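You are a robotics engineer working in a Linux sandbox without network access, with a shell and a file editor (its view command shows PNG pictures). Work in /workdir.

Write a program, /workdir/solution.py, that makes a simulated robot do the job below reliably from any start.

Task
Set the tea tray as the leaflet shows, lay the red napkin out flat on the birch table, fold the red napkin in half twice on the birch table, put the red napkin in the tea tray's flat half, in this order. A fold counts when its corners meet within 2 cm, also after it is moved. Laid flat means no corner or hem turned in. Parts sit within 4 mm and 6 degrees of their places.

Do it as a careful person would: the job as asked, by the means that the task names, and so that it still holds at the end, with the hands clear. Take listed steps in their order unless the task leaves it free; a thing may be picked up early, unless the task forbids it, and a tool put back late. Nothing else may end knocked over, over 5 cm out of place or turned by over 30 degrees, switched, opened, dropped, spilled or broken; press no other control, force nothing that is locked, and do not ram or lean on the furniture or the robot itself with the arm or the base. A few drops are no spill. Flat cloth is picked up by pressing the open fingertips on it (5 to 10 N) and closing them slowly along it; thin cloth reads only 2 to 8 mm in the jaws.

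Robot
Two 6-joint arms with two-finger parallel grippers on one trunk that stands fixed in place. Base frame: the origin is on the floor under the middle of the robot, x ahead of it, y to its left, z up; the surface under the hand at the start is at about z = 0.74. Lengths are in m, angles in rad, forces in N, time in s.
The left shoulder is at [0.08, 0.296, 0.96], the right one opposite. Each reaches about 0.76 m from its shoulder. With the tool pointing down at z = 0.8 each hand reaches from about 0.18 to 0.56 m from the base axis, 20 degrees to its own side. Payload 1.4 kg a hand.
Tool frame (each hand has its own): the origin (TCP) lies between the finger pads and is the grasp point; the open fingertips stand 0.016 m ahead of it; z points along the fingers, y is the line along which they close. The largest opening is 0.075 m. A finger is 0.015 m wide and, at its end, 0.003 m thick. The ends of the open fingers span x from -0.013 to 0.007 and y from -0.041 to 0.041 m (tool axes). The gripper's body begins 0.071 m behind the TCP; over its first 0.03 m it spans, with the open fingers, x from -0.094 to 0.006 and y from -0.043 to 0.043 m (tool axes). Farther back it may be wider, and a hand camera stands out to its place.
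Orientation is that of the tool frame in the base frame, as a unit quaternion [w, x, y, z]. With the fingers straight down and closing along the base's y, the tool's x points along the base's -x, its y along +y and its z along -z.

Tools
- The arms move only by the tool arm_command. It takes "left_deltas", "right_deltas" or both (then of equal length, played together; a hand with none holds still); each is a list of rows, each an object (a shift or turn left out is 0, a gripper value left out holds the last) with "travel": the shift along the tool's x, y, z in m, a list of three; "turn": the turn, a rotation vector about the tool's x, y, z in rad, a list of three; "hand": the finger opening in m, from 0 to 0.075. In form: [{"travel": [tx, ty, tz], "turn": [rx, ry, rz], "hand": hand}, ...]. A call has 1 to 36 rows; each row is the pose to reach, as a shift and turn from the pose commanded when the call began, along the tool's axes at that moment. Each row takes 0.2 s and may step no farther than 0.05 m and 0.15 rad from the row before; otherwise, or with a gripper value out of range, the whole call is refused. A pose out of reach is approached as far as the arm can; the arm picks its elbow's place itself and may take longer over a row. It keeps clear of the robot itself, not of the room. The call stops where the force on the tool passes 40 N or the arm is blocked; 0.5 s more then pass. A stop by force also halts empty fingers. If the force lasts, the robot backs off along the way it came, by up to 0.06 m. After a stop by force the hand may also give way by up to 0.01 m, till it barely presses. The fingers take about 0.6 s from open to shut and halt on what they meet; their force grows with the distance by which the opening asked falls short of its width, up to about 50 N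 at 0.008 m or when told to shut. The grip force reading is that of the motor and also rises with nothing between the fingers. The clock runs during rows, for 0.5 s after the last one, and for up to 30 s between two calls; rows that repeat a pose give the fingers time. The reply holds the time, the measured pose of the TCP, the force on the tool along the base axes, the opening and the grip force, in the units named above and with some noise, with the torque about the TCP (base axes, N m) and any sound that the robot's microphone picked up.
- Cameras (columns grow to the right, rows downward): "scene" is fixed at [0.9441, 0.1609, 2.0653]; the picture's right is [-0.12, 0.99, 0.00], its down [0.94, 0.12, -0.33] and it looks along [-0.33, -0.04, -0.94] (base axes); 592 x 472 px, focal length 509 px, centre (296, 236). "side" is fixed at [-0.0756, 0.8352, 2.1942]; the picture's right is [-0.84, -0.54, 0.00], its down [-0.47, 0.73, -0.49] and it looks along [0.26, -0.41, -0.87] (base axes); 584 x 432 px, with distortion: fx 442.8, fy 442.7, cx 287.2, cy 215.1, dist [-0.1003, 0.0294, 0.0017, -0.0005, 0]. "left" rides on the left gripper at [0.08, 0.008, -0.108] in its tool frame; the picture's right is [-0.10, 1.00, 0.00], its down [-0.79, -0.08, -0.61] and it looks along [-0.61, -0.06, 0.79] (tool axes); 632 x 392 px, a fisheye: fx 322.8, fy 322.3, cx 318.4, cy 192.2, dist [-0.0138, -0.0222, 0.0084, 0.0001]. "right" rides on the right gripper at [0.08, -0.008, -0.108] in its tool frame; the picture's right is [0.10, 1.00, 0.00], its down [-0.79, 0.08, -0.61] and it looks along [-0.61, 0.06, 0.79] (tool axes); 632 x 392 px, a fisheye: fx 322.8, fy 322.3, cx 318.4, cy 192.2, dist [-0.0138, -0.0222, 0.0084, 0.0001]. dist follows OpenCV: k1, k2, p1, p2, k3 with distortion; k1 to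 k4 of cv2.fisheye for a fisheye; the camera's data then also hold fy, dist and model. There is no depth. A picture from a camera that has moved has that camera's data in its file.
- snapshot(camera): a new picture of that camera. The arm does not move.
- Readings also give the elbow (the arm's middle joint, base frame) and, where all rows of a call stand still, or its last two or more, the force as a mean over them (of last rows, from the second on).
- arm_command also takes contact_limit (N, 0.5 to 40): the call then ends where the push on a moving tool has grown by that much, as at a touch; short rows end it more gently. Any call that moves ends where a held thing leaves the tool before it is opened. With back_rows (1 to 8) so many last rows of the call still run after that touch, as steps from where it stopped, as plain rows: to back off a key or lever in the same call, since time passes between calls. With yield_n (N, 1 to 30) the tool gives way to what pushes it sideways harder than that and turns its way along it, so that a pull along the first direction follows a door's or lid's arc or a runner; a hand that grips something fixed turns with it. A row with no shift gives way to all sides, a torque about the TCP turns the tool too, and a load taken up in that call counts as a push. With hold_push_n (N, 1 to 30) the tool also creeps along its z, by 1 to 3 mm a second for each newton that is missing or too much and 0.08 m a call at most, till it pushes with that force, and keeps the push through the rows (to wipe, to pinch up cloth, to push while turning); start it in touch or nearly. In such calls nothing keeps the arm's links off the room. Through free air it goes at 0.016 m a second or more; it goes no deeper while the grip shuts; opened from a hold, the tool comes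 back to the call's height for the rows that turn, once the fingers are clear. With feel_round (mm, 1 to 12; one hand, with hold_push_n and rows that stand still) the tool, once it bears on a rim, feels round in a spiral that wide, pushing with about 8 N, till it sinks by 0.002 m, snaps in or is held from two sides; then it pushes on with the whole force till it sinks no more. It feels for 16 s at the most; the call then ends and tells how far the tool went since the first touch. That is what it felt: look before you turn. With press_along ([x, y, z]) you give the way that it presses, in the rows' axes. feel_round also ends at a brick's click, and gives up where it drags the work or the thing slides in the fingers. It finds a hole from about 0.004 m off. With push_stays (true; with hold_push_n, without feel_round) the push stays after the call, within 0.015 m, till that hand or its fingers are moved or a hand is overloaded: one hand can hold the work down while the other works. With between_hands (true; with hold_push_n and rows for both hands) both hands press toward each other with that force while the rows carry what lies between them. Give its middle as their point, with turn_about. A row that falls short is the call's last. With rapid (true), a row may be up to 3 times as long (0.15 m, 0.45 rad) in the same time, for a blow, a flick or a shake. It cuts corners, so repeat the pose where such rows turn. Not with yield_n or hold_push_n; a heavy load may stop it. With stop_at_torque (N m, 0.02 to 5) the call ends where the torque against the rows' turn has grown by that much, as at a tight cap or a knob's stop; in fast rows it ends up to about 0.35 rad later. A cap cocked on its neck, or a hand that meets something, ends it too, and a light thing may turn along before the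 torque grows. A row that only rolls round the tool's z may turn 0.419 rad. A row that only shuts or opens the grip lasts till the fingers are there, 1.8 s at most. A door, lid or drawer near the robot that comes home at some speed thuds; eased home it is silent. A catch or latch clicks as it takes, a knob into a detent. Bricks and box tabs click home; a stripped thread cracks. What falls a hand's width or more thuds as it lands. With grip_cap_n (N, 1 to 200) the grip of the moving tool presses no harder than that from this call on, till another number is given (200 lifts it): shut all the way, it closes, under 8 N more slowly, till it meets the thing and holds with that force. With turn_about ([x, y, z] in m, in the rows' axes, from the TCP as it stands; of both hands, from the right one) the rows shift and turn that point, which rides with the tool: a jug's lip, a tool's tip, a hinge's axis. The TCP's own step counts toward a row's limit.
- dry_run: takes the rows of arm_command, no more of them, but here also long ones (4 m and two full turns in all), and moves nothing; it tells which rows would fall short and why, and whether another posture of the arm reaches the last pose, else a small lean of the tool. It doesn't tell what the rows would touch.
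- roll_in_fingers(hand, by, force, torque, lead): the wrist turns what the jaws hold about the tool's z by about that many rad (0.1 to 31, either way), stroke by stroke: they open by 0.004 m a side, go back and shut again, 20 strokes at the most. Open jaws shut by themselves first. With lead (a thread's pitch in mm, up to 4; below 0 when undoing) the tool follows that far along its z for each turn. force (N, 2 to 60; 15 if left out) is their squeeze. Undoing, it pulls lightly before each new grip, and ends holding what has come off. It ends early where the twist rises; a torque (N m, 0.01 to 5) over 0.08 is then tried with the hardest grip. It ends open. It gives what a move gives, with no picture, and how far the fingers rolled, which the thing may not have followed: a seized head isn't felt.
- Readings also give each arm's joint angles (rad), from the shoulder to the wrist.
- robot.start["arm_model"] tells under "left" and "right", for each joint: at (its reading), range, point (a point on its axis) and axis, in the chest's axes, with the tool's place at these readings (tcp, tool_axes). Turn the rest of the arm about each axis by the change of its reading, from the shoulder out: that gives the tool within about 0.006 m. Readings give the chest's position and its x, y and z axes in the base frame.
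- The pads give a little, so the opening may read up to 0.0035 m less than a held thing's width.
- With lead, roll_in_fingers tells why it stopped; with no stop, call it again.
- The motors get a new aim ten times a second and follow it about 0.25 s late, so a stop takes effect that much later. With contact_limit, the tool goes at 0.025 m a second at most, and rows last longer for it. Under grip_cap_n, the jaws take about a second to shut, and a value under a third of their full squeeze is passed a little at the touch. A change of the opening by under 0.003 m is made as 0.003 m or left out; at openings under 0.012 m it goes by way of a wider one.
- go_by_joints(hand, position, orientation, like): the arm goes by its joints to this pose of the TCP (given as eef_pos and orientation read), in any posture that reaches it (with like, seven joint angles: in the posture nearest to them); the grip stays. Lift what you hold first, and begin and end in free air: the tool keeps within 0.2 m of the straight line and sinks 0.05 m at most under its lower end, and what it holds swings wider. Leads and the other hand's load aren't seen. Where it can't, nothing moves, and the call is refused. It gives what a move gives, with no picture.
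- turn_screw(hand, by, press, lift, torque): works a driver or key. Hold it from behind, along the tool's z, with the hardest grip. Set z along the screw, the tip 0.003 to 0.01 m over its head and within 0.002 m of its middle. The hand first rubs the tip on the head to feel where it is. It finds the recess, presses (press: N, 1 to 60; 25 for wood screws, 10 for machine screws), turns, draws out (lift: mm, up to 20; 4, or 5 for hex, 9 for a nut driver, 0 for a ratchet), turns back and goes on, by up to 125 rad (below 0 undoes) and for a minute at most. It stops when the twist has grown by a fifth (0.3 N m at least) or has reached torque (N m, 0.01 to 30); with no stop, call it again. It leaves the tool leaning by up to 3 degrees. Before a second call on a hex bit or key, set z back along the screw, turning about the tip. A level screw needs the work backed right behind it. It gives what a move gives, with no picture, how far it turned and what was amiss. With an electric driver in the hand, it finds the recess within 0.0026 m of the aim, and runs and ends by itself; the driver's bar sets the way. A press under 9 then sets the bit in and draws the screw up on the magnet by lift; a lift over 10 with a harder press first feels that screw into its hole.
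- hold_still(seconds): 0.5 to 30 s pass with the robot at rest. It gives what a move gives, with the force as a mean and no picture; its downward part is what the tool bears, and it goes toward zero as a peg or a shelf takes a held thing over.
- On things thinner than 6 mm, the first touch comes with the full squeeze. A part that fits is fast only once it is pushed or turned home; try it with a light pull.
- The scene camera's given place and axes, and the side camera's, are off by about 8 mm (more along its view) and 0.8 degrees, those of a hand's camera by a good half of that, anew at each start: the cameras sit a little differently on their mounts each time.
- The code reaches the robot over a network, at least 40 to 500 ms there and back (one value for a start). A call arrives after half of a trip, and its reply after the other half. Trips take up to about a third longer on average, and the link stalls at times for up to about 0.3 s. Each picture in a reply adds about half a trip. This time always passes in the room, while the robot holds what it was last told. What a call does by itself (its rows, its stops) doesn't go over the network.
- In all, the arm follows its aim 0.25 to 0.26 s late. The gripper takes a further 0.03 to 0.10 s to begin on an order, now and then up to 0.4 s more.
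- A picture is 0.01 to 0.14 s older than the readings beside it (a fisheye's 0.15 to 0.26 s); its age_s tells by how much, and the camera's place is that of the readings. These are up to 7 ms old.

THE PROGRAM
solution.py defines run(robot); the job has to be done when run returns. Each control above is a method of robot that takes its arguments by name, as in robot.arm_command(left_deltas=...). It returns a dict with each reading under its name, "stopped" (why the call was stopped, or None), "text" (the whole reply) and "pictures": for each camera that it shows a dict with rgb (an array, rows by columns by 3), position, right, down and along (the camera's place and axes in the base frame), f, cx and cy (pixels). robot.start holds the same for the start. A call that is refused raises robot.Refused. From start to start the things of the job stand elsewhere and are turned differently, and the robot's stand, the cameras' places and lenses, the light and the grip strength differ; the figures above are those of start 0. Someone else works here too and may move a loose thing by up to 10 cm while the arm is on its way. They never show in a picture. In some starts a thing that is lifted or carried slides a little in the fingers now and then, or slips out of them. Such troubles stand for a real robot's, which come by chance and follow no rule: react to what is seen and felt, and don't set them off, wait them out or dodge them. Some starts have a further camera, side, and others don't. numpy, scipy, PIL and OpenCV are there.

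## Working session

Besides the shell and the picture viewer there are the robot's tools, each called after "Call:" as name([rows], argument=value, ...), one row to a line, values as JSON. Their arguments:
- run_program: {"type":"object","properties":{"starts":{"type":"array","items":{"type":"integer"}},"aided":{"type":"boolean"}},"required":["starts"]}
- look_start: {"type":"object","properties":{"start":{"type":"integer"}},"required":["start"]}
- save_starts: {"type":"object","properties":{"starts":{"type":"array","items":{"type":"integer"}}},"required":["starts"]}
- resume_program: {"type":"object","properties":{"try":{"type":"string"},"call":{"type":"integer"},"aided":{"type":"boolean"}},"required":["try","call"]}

Start 0 reads:
t: 0.0
left_eef_pos: [0.3086, 0.2494, 0.9566]
left_orientation: [0.004, 0.005, 1.0, 0.003]
left_ft_force: [-0.4, -0.1, -0.4]
left_moment: [-0.02, -0.02, -0.04]
left_width: 0.075
left_grip_force: 0.0
left_joint angles: [0.176, 0.093, 0.0, 1.82, 1.222, 1.576, 0.166]
left_elbow: [0.104, 0.2921, 1.2231]
right_eef_pos: [0.2727, -0.0147, 0.9843]
right_orientation: [-0.001, -0.005, 1.0, 0.006]
right_ft_force: [-0.4, -1.3, 0.0]
right_moment: [-0.01, -0.03, 0.02]
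right_width: 0.075
right_grip_force: 0.1
right_joint angles: [0.834, 0.433, 0.0, 1.279, 1.421, 1.562, 0.826]
right_elbow: [0.1479, -0.2029, 1.2001]
chest position: [-0.0001, 0.0001, 0.9601]
chest axes: [[1.0, 0.0004, 0.0], [-0.0004, 1.0, 0.0], [0.0, 0.0, 1.0]]
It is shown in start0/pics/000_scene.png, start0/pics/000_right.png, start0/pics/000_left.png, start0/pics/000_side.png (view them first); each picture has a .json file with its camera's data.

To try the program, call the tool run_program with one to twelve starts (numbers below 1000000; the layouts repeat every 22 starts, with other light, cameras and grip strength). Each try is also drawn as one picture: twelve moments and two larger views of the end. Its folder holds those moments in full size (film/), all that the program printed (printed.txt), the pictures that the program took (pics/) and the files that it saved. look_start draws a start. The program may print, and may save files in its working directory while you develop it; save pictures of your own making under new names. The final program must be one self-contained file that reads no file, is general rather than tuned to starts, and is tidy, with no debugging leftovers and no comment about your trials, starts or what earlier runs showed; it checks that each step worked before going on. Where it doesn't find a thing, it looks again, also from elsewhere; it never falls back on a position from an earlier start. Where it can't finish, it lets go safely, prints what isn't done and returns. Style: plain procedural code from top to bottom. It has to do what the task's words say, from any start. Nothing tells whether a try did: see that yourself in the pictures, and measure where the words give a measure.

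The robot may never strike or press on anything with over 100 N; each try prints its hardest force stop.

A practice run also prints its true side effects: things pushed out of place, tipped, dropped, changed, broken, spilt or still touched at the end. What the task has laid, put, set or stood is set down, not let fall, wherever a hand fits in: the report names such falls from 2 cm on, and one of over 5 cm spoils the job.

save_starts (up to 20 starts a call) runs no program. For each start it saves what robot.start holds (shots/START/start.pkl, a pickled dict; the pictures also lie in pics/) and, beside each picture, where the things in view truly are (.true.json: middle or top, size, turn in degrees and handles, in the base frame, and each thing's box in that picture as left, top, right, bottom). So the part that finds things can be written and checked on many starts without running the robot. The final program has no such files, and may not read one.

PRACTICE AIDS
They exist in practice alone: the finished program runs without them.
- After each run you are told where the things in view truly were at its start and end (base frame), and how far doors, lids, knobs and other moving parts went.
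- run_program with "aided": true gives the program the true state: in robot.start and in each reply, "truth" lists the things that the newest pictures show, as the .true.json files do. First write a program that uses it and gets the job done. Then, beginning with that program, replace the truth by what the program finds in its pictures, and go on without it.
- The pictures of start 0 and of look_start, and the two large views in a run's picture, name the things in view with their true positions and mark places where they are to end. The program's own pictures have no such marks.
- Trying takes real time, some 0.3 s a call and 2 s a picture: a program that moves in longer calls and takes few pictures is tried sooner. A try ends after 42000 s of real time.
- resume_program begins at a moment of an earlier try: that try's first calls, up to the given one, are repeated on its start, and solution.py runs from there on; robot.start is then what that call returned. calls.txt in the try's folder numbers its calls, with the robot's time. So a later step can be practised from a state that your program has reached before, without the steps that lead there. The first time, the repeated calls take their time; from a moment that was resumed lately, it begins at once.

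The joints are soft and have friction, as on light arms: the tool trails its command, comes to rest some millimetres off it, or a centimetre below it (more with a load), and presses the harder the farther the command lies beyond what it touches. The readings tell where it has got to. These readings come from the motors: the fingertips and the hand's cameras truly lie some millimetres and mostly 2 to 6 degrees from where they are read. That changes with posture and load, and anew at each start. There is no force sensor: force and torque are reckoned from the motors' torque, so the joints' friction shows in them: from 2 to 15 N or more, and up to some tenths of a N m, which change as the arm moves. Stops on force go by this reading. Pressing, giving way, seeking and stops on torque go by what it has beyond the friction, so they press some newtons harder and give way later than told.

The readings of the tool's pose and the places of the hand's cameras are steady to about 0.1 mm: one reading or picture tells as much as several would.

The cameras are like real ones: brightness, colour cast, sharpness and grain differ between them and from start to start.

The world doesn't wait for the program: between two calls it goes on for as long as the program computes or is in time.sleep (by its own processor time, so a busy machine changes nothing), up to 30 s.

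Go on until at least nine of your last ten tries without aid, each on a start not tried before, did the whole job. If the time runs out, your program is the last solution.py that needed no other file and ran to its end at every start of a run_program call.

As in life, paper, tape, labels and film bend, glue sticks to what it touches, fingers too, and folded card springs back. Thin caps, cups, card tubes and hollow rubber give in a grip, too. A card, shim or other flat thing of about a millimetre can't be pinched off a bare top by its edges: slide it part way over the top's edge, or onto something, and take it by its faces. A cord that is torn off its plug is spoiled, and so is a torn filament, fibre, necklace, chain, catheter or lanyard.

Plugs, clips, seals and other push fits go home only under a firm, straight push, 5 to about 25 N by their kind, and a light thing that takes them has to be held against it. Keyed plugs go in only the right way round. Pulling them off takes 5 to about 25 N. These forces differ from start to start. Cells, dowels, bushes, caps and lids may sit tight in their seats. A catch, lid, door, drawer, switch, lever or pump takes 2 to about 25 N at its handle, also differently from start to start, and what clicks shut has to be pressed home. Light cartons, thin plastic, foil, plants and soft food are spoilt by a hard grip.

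```bash
cd /workdir; ls -laR . | head -50; for f in start0/pics/*.json; do echo $f; cat $f; echo; done; nproc; free -g; python3 -c "import cv2, scipy, numpy; print(cv2.__version__, scipy.__version__, numpy.__version__)"; pip list 2>/dev/null
```

```text
.:
total 16
drwxr-xr-x  4 agent agent 4096 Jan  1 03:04 .
drwxr-xr-x 22 root  root  4096 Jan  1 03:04 ..
drwxr-xr-x  2 agent agent 4096 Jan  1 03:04 pics
drwxr-xr-x  3 agent agent 4096 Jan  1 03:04 start0

./pics:
total 8
drwxr-xr-x 2 agent agent 4096 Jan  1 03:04 .
drwxr-xr-x 4 agent agent 4096 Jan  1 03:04 ..

./start0:
total 12
drwxr-xr-x 3 agent agent 4096 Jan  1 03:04 .
drwxr-xr-x 4 agent agent 4096 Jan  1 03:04 ..
drwxr-xr-x 2 agent agent 4096 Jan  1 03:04 pics

./start0/pics:
total 1632
drwxr-xr-x 2 agent agent   4096 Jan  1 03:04 .
drwxr-xr-x 3 agent agent   4096 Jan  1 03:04 ..
-rw-r--r-- 1 agent agent    275 Jan  1  1970 000_left.json
-rw-r--r-- 1 agent agent 378363 Jan  1  1970 000_left.png
-rw-r--r-- 1 agent agent    276 Jan  1  1970 000_right.json
-rw-r--r-- 1 agent agent 386103 Jan  1  1970 000_right.png
-rw-r--r-- 1 agent agent    198 Jan  1  1970 000_scene.json
-rw-r--r-- 1 agent agent 451109 Jan  1  1970 000_scene.png
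-rw-r--r-- 1 agent agent    278 Jan  1  1970 000_side.json
-rw-r--r-- 1 agent agent 419432 Jan  1  1970 000_side.png
start0/pics/000_left.json
{"position": [0.2273, 0.2584, 1.0643], "right": [0.1071, 0.9943, 0.0053], "down": [0.7819, -0.0875, 0.6173], "along": [0.6142, -0.062, -0.7867], "f": 322.8, "cx": 318.4, "cy": 192.2, "fy": 322.3, "dist": [-0.0138, -0.0222, 0.0084, 0.0001], "model": "fisheye", "age_s": 0.241}
start0/pics/000_right.json
{"position": [0.1932, -0.0252, 1.0925], "right": [-0.1078, 0.9941, 0.0125], "down": [0.7875, 0.0778, 0.6114], "along": [0.6068, 0.0758, -0.7912], "f": 322.8, "cx": 318.4, "cy": 192.2, "fy": 322.3, "dist": [-0.0138, -0.0222, 0.0084, 0.0001], "model": "fisheye", "age_s": 0.226}
start0/pics/000_scene.json
{"position": [0.9441, 0.1609, 2.0653], "right": [-0.1239, 0.9923, 0.0], "down": [0.9354, 0.1168, -0.3337], "along": [-0.3311, -0.0414, -0.9427], "f": 509.1, "cx": 296.0, "cy": 236.0, "age_s": 0.053}
start0/pics/000_side.json
{"position": [-0.0756, 0.8352, 2.1942], "right": [-0.8403, -0.5421, 0.0], "down": [-0.4738, 0.7344, -0.4859], "along": [0.2634, -0.4083, -0.874], "f": 442.8, "cx": 287.2, "cy": 215.1, "fy": 442.7, "dist": [-0.1003, 0.0294, 0.0017, -0.0005, 0], "model": "radial", "age_s": 0.037}
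2
               total        used        free      shared  buff/cache   available
Mem:               3           0           3           0           0           3
Swap:              0           0           0
4.12.0 1.16.1 2.3.5
```

View /workdir/start0/pics/000_scene.png

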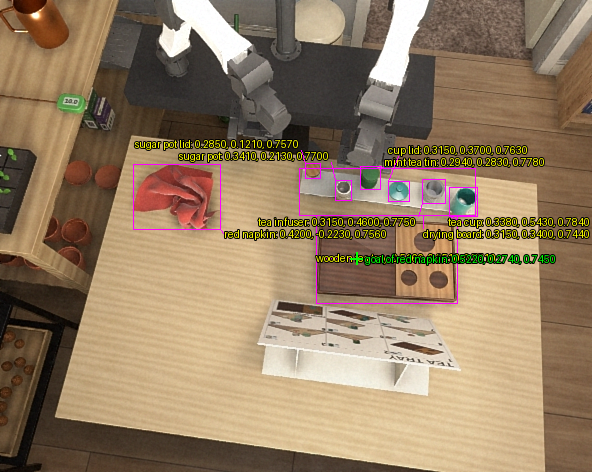

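View /workdir/start0/pics/000_right.png

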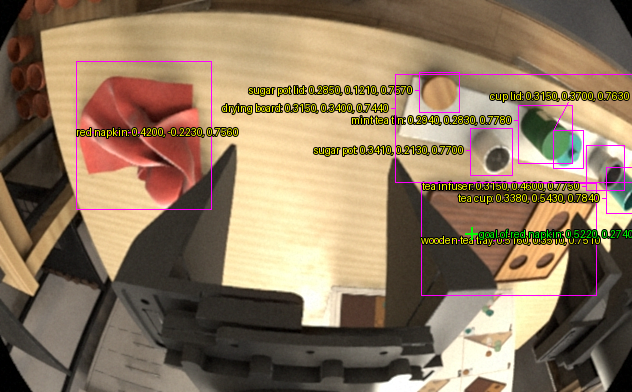

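View /workdir/start0/pics/000_left.png

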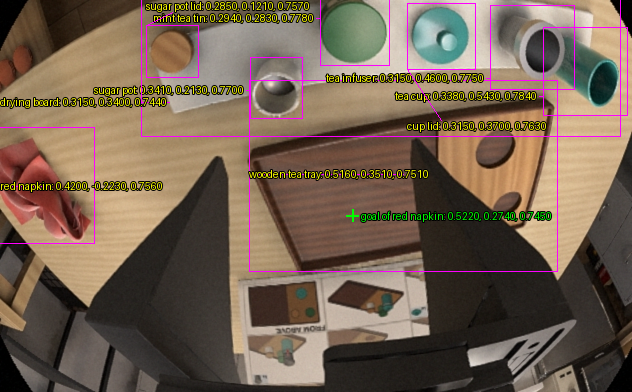

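View /workdir/start0/pics/000_side.png

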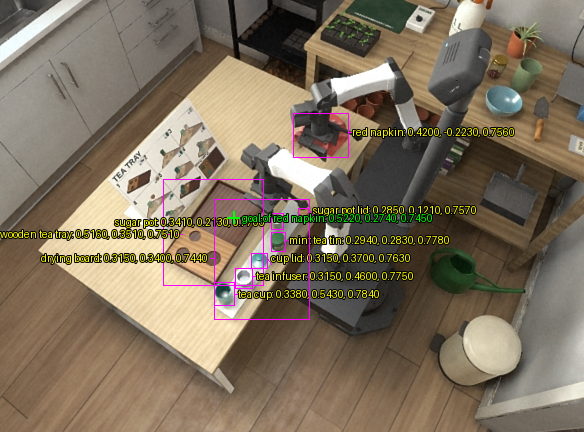

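Call:
save_starts(starts=[0,1,2,3,4,5,6,7,8,9,10,11,12,13,14,15,16,17,18,19])

```text
shots/0: start.pkl, pics/000_scene.true.json, pics/000_right.true.json, pics/000_left.true.json, pics/000_side.true.json
shots/1: start.pkl, pics/000_scene.true.json, pics/000_right.true.json, pics/000_left.true.json, pics/000_side.true.json
shots/2: start.pkl, pics/000_scene.true.json, pics/000_right.true.json, pics/000_left.true.json, pics/000_side.true.json
shots/3: start.pkl, pics/000_scene.true.json, pics/000_right.true.json, pics/000_left.true.json, pics/000_side.true.json
shots/4: start.pkl, pics/000_scene.true.json, pics/000_right.true.json, pics/000_left.true.json, pics/000_side.true.json
shots/5: start.pkl, pics/000_scene.true.json, pics/000_right.true.json, pics/000_left.true.json, pics/000_side.true.json
shots/6: start.pkl, pics/000_scene.true.json, pics/000_right.true.json, pics/000_left.true.json, pics/000_side.true.json
shots/7: start.pkl, pics/000_scene.true.json, pics/000_right.true.json, pics/000_left.true.json, pics/000_side.true.json
shots/8: start.pkl, pics/000_scene.true.json, pics/000_right.true.json, pics/000_left.true.json, pics/000_side.true.json
shots/9: start.pkl, pics/000_scene.true.json, pics/000_right.true.json, pics/000_left.true.json, pics/000_side.true.json
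shots/10: start.pkl, pics/000_scene.true.json, pics/000_right.true.json, pics/000_left.true.json, pics/000_side.true.json
shots/11: start.pkl, pics/000_scene.true.json, pics/000_right.true.json, pics/000_left.true.json, pics/000_side.true.json
shots/12: start.pkl, pics/000_scene.true.json, pics/000_right.true.json, pics/000_left.true.json, pics/000_side.true.json
shots/13: start.pkl, pics/000_scene.true.json, pics/000_right.true.json, pics/000_left.true.json, pics/000_side.true.json
shots/14: start.pkl, pics/000_scene.true.json, pics/000_right.true.json, pics/000_left.true.json, pics/000_side.true.json
shots/15: start.pkl, pics/000_scene.true.json, pics/000_right.true.json, pics/000_left.true.json, pics/000_side.true.json
shots/16: start.pkl, pics/000_scene.true.json, pics/000_right.true.json, pics/000_left.true.json, pics/000_side.true.json
shots/17: start.pkl, pics/000_scene.true.json, pics/000_right.true.json, pics/000_left.true.json, pics/000_side.true.json
shots/18: start.pkl, pics/000_scene.true.json, pics/000_right.true.json, pics/000_left.true.json, pics/000_side.true.json
shots/19: start.pkl, pics/000_scene.true.json, pics/000_right.true.json, pics/000_left.true.json, pics/000_side.true.json
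```

Call:
save_starts(starts=[20,21,22,23,24,25,26,27,28,29,30,31,32,33,34,35,36,37,38,39])

```text
shots/20: start.pkl, pics/000_scene.true.json, pics/000_right.true.json, pics/000_left.true.json, pics/000_side.true.json
shots/21: start.pkl, pics/000_scene.true.json, pics/000_right.true.json, pics/000_left.true.json, pics/000_side.true.json
shots/22: start.pkl, pics/000_scene.true.json, pics/000_right.true.json, pics/000_left.true.json, pics/000_side.true.json
shots/23: start.pkl, pics/000_scene.true.json, pics/000_right.true.json, pics/000_left.true.json, pics/000_side.true.json
shots/24: start.pkl, pics/000_scene.true.json, pics/000_right.true.json, pics/000_left.true.json, pics/000_side.true.json
shots/25: start.pkl, pics/000_scene.true.json, pics/000_right.true.json, pics/000_left.true.json, pics/000_side.true.json
shots/26: start.pkl, pics/000_scene.true.json, pics/000_right.true.json, pics/000_left.true.json, pics/000_side.true.json
shots/27: start.pkl, pics/000_scene.true.json, pics/000_right.true.json, pics/000_left.true.json, pics/000_side.true.json
shots/28: start.pkl, pics/000_scene.true.json, pics/000_right.true.json, pics/000_left.true.json, pics/000_side.true.json
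shots/29: start.pkl, pics/000_scene.true.json, pics/000_right.true.json, pics/000_left.true.json, pics/000_side.true.json
shots/30: start.pkl, pics/000_scene.true.json, pics/000_right.true.json, pics/000_left.true.json, pics/000_side.true.json
shots/31: start.pkl, pics/000_scene.true.json, pics/000_right.true.json, pics/000_left.true.json, pics/000_side.true.json
shots/32: start.pkl, pics/000_scene.true.json, pics/000_right.true.json, pics/000_left.true.json, pics/000_side.true.json
shots/33: start.pkl, pics/000_scene.true.json, pics/000_right.true.json, pics/000_left.true.json, pics/000_side.true.json
shots/34: start.pkl, pics/000_scene.true.json, pics/000_right.true.json, pics/000_left.true.json, pics/000_side.true.json
shots/35: start.pkl, pics/000_scene.true.json, pics/000_right.true.json, pics/000_left.true.json, pics/000_side.true.json
shots/36: start.pkl, pics/000_scene.true.json, pics/000_right.true.json, pics/000_left.true.json, pics/000_side.true.json
shots/37: start.pkl, pics/000_scene.true.json, pics/000_right.true.json, pics/000_left.true.json, pics/000_side.true.json
shots/38: start.pkl, pics/000_scene.true.json, pics/000_right.true.json, pics/000_left.true.json, pics/000_side.true.json
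shots/39: start.pkl, pics/000_scene.true.json, pics/000_right.true.json, pics/000_left.true.json, pics/000_side.true.json
```

```bash
cd /workdir; ls shots/0 shots/0/pics; cat shots/0/pics/000_scene.true.json; echo; python3 -c "
import pickle
s=pickle.load(open('shots/0/start.pkl','rb'))
for k,v in s.items():
    if k=='pictures':
        for c,p in v.items(): print(c,{a:(b if a!='rgb' else b.shape) for a,b in p.items()})
    else: print(k,':',v)
"
```

```text
shots/0:
pics
start.pkl

shots/0/pics:
000_left.json
000_left.png
000_left.true.json
000_right.json
000_right.png
000_right.true.json
000_scene.json
000_scene.png
000_scene.true.json
000_side.json
000_side.png
000_side.true.json
{"time_s": 0.0, "things": [{"name": "wooden tea tray", "centre": [0.516, 0.351, 0.751], "size": [0.37, 0.22, 0.022], "yaw": -86.0, "tilt": 0, "foot_top_z": [0.74, 0.762], "box": [316, 215, 457, 303]}, {"name": "tea cup", "centre": [0.338, 0.543, 0.784], "size": [0.056, 0.056, 0.072], "yaw": 59.0, "tilt": 0, "foot_top_z": [0.748, 0.82], "box": [449, 187, 477, 216]}, {"name": "mint tea tin", "centre": [0.294, 0.283, 0.778], "size": [0.049, 0.049, 0.06], "yaw": -112.0, "tilt": 0, "foot_top_z": [0.748, 0.808], "box": [360, 166, 380, 189]}, {"name": "sugar pot", "centre": [0.341, 0.213, 0.77], "size": [0.042, 0.042, 0.044], "yaw": 107.0, "tilt": 0, "foot_top_z": [0.748, 0.792], "box": [335, 180, 351, 200]}, {"name": "tea infuser", "centre": [0.315, 0.46, 0.775], "size": [0.058, 0.058, 0.054], "yaw": -90.0, "tilt": 0, "foot_top_z": [0.748, 0.802], "box": [422, 179, 445, 203]}, {"name": "cup lid", "centre": [0.315, 0.37, 0.763], "size": [0.058, 0.058, 0.03], "yaw": -90.0, "tilt": 0, "foot_top_z": [0.748, 0.778], "box": [388, 181, 409, 201]}, {"name": "sugar pot lid", "centre": [0.285, 0.121, 0.757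], "size": [0.043, 0.043, 0.018], "yaw": -139.0, "tilt": 0, "foot_top_z": [0.748, 0.766], "box": [305, 163, 320, 178]}, {"name": "red napkin", "centre": [0.42, -0.223, 0.756], "corners": [[0.317, -0.302, 0.741], [0.47, -0.364, 0.75], [0.494, -0.148, 0.741], [0.321, -0.165, 0.741]], "top_z": 0.794, "own_corners": [[0.445, -0.117, 0.765], [0.452, -0.228, 0.741], [0.47, -0.364, 0.75], [0.321, -0.165, 0.741]], "lies_open": 0.35, "box": [133, 164, 220, 229]}, {"name": "birch table", "top": [0.63, 0.17, 0.74], "size": [1.18, 0.78], "yaw": -90.0}, {"name": "tea tray's flat half", "top": [0.522, 0.274, 0.745], "size": [0.2, 0.204], "yaw": -86.0}, {"name": "drying board", "centre": [0.315, 0.34, 0.744], "size": [0.5, 0.08, 0.008], "yaw": -90.0, "tilt": 0, "foot_top_z": [0.74, 0.748], "box": [299, 168, 475, 215]}]}
stopped : None
text : t: 0.0
left_eef_pos: [0.3086, 0.2494, 0.9566]
left_orientation: [0.004, 0.005, 1.0, 0.003]
left_ft_force: [-0.4, -0.1, -0.4]
left_moment: [-0.02, -0.02, -0.04]
left_width: 0.075
left_grip_force: 0.0
left_joint angles: [0.176, 0.093, 0.0, 1.82, 1.222, 1.576, 0.166]
left_elbow: [0.104, 0.2921, 1.2231]
right_eef_pos: [0.2727, -0.0147, 0.9843]
right_orientation: [-0.001, -0.005, 1.0, 0.006]
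right_ft_force: [-0.4, -1.3, 0.0]
right_moment: [-0.01, -0.03, 0.02]
right_width: 0.075
right_grip_force: 0.1
right_joint angles: [0.834, 0.433, 0.0, 1.279, 1.421, 1.562, 0.826]
right_elbow: [0.1479, -0.2029, 1.2001]
chest position: [-0.0001, 0.0001, 0.9601]
chest axes: [[1.0, 0.0004, 0.0], [-0.0004, 1.0, 0.0], [0.0, 0.0, 1.0]]
t : 0.0
left_eef_pos : [0.3086, 0.2494, 0.9566]
left_orientation : [0.004, 0.005, 1.0, 0.003]
left_ft_force : [-0.4, -0.1, -0.4]
left_moment : [-0.02, -0.02, -0.04]
left_width : 0.075
left_grip_force : 0.0
left_joint angles : [0.176, 0.093, 0.0, 1.82, 1.222, 1.576, 0.166]
left_elbow : [0.104, 0.2921, 1.2231]
right_eef_pos : [0.2727, -0.0147, 0.9843]
right_orientation : [-0.001, -0.005, 1.0, 0.006]
right_ft_force : [-0.4, -1.3, 0.0]
right_moment : [-0.01, -0.03, 0.02]
right_width : 0.075
right_grip_force : 0.1
right_joint angles : [0.834, 0.433, 0.0, 1.279, 1.421, 1.562, 0.826]
right_elbow : [0.1479, -0.2029, 1.2001]
chest position : [-0.0001, 0.0001, 0.9601]
chest axes : [[1.0, 0.0004, 0.0], [-0.0004, 1.0, 0.0], [0.0, 0.0, 1.0]]
scene {'position': array([0.9441, 0.1609, 2.0653]), 'right': array([-0.1239,  0.9923,  0.    ]), 'down': array([ 0.9354,  0.1168, -0.3337]), 'along': array([-0.3311, -0.0414, -0.9427]), 'f': 509.1, 'cx': 296.0, 'cy': 236.0, 'age_s': 0.053, 'rgb': (472, 592, 3)}
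right {'position': array([ 0.1932, -0.0252,  1.0925]), 'right': array([-0.1078,  0.9941,  0.0125]), 'down': array([0.7875, 0.0778, 0.6114]), 'along': array([ 0.6068,  0.0758, -0.7912]), 'f': 322.8, 'cx': 318.4, 'cy': 192.2, 'fy': 322.3, 'dist': array([-0.0138, -0.0222,  0.0084,  0.0001]), 'model': 'fisheye', 'age_s': 0.226, 'rgb': (392, 632, 3)}
left {'position': array([0.2273, 0.2584, 1.0643]), 'right': array([0.1071, 0.9943, 0.0053]), 'down': array([ 0.7819, -0.0875,  0.6173]), 'along': array([ 0.6142, -0.062 , -0.7867]), 'f': 322.8, 'cx': 318.4, 'cy': 192.2, 'fy': 322.3, 'dist': array([-0.0138, -0.0222,  0.0084,  0.0001]), 'model': 'fisheye', 'age_s': 0.241, 'rgb': (392, 632, 3)}
side {'position': array([-0.0756,  0.8352,  2.1942]), 'right': array([-0.8403, -0.5421,  0.    ]), 'down': array([-0.4738,  0.7344, -0.4859]), 'along': array([ 0.2634, -0.4083, -0.874 ]), 'f': 442.8, 'cx': 287.2, 'cy': 215.1, 'fy': 442.7, 'dist': array([-0.1003,  0.0294,  0.0017, -0.0005,  0.    ]), 'model': 'radial', 'age_s': 0.037, 'rgb': (432, 584, 3)}
arm_model : {'left': {'at': [0.17663, 0.09285, 0.0, 1.8202, 1.22156, 1.57673, 0.16581], 'range': [[-2.58309, 3.01942], [-1.53589, 2.05949], [0.0, 0.0], [0.03491, 3.05433], [-1.53589, 1.53589], [0.03491, 3.10669], [-2.05949, 2.05949]], 'point': [[0.06, 0.3, -0.0409], [0.0797, 0.2965, 0.0], [0.0797, 0.2965, 0.0], [0.1038, 0.2922, 0.2629], [0.3508, 0.2481, 0.2372], [0.3902, 0.241, 0.1634], [0.3516, 0.2482, 0.1279]], 'axis': [[0.0, 0.0, -1.0], [0.1758, 0.9844, 0.0], [0.0, 0.0, 0.0], [0.1758, 0.9844, 0.0], [0.1758, 0.9844, 0.0], [0.9844, -0.1758, 0.007], [-0.008, -0.0046, 1.0]], 'slides': [False, False, False, False, False, False, False], 'tcp': [0.3087, 0.2492, -0.0035], 'tool_axes': [[-0.9999, 0.0109, -0.0079], [0.0108, 0.9999, 0.0047], [0.008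, 0.0046, -1.0]]}, 'right': {'at': [0.83514, 0.43337, 0.0, 1.27845, 1.42122, 1.56155, 0.82589], 'range': [[-2.58309, 3.01942], [-1.53589, 2.05949], [0.0, 0.0], [0.03491, 3.05433], [-1.53589, 1.53589], [0.03491, 3.10669], [-2.05949, 2.05949]], 'point': [[0.06, -0.3, -0.0409], [0.0734, -0.2852, 0.0], [0.0734, -0.2852, 0.0], [0.1478, -0.203, 0.2396], [0.3163, -0.0169, 0.2646], [0.3432, 0.0128, 0.1909], [0.3167, -0.016, 0.1553]], 'axis': [[0.0, 0.0, 1.0], [-0.7413, 0.6711, 0.0], [0.0, 0.0, 0.0], [-0.7413, 0.6711, 0.0], [-0.7413, 0.6711, 0.0], [-0.6711, -0.7413, -0.0085], [-0.0012, 0.0125, -0.9999]], 'slides': [False, False, False, False, False, False, False], 'tcp': [0.2725, -0.0148, 0.0243], 'tool_axes': [[-1.0, -0.0092, 0.0011], [-0.0092, 0.9999, 0.0125], [-0.0012, 0.0125, -0.9999]]}}
```

```bash
cd /workdir; mkdir -p v; python3 -c "
import pickle,cv2,numpy as np
for g in range(2):
    ims=[]
    for i in range(g*12,g*12+12):
        s=pickle.load(open(f'shots/{i}/start.pkl','rb'))
        im=s['pictures']['scene']['rgb']
        print(i,im.shape,list(s['pictures']),s['pictures']['scene']['position'],s['pictures']['scene']['f'], s['pictures']['scene'].get('dist'), s['pictures']['left']['rgb'].shape, s['pictures']['left'].get('model'))
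        im=cv2.resize(im,(592,472))[:,:,::-1].copy()
        cv2.putText(im,str(i),(10,30),0,1,(0,255,255),2)
        ims.append(im)
    cv2.imwrite(f'v/sheet{g}.png',np.vstack([np.hstack(ims[r*3:r*3+3]) for r in range(4)]))
"
```

```text
0 (472, 592, 3) ['scene', 'right', 'left', 'side'] [0.9441 0.1609 2.0653] 509.1 None (392, 632, 3) fisheye
1 (472, 592, 3) ['scene', 'right', 'left', 'side'] [ 0.9466 -0.0815  2.0776] 404.1 None (392, 632, 3) fisheye
2 (472, 592, 3) ['scene', 'right', 'left', 'side'] [0.0992 0.0999 2.0587] 588.6 None (392, 632, 3) fisheye
3 (472, 592, 3) ['scene', 'right', 'left', 'side'] [0.6394 0.1102 2.1296] 511.3 None (392, 632, 3) fisheye
4 (472, 592, 3) ['scene', 'right', 'left', 'side'] [0.2008 0.0725 2.0432] 536.8 None (392, 632, 3) fisheye
5 (472, 592, 3) ['scene', 'right', 'left', 'side'] [0.2135 0.0831 2.0345] 595.2 None (392, 632, 3) fisheye
6 (472, 592, 3) ['scene', 'right', 'left', 'side'] [0.8558 0.1024 2.1194] 416.3 None (392, 632, 3) fisheye
7 (472, 592, 3) ['scene', 'right', 'left', 'side'] [ 0.9605 -0.0658  2.1067] 388.8 None (392, 632, 3) fisheye
8 (472, 592, 3) ['scene', 'right', 'left', 'side'] [ 0.8587 -0.128   2.0813] 430.1 None (392, 632, 3) fisheye
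9 (472, 592, 3) ['scene', 'right', 'left', 'side'] [0.4431 0.0355 2.1219] 436.9 None (392, 632, 3) fisheye
10 (472, 592, 3) ['scene', 'right', 'left', 'side'] [0.8171 0.1273 2.0885] 413.5 None (392, 632, 3) fisheye
11 (472, 592, 3) ['scene', 'right', 'left', 'side'] [ 0.5709 -0.1711  2.1064] 500.5 None (392, 632, 3) fisheye
12 (472, 592, 3) ['scene', 'right', 'left', 'side'] [ 0.8466 -0.0254  2.0901] 394.1 None (392, 632, 3) fisheye
13 (472, 592, 3) ['scene', 'right', 'left', 'side'] [0.7667 0.0882 2.1129] 479.2 None (392, 632, 3) fisheye
14 (472, 592, 3) ['scene', 'right', 'left', 'side'] [ 0.8108 -0.1185  2.0734] 350.4 None (392, 632, 3) fisheye
15 (472, 592, 3) ['scene', 'right', 'left', 'side'] [0.7209 0.1985 2.126 ] 457.3 None (392, 632, 3) fisheye
16 (472, 592, 3) ['scene', 'right', 'left', 'side'] [0.5512 0.3128 2.1403] 356.4 None (392, 632, 3) fisheye
17 (472, 592, 3) ['scene', 'right', 'left', 'side'] [0.4941 0.0655 2.1303] 543.4 None (392, 632, 3) fisheye
18 (472, 592, 3) ['scene', 'right', 'left', 'side'] [0.0249 0.0095 1.4802] 264.9 None (392, 632, 3) fisheye
19 (472, 592, 3) ['scene', 'right', 'left', 'side'] [0.1614 0.0437 2.0504] 570.7 None (392, 632, 3) fisheye
20 (472, 592, 3) ['scene', 'right', 'left', 'side'] [0.9467 0.2838 2.0635] 449.7 None (392, 632, 3) fisheye
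21 (472, 592, 3) ['scene', 'right', 'left', 'side'] [0.8446 0.5083 2.0637] 472.4 None (392, 632, 3) fisheye
22 (472, 592, 3) ['scene', 'right', 'left', 'side'] [ 0.872  -0.0588  2.0656] 410.5 None (392, 632, 3) fisheye
23 (472, 592, 3) ['scene', 'right', 'left', 'side'] [0.6013 0.4662 2.0826] 422.9 None (392, 632, 3) fisheye
```

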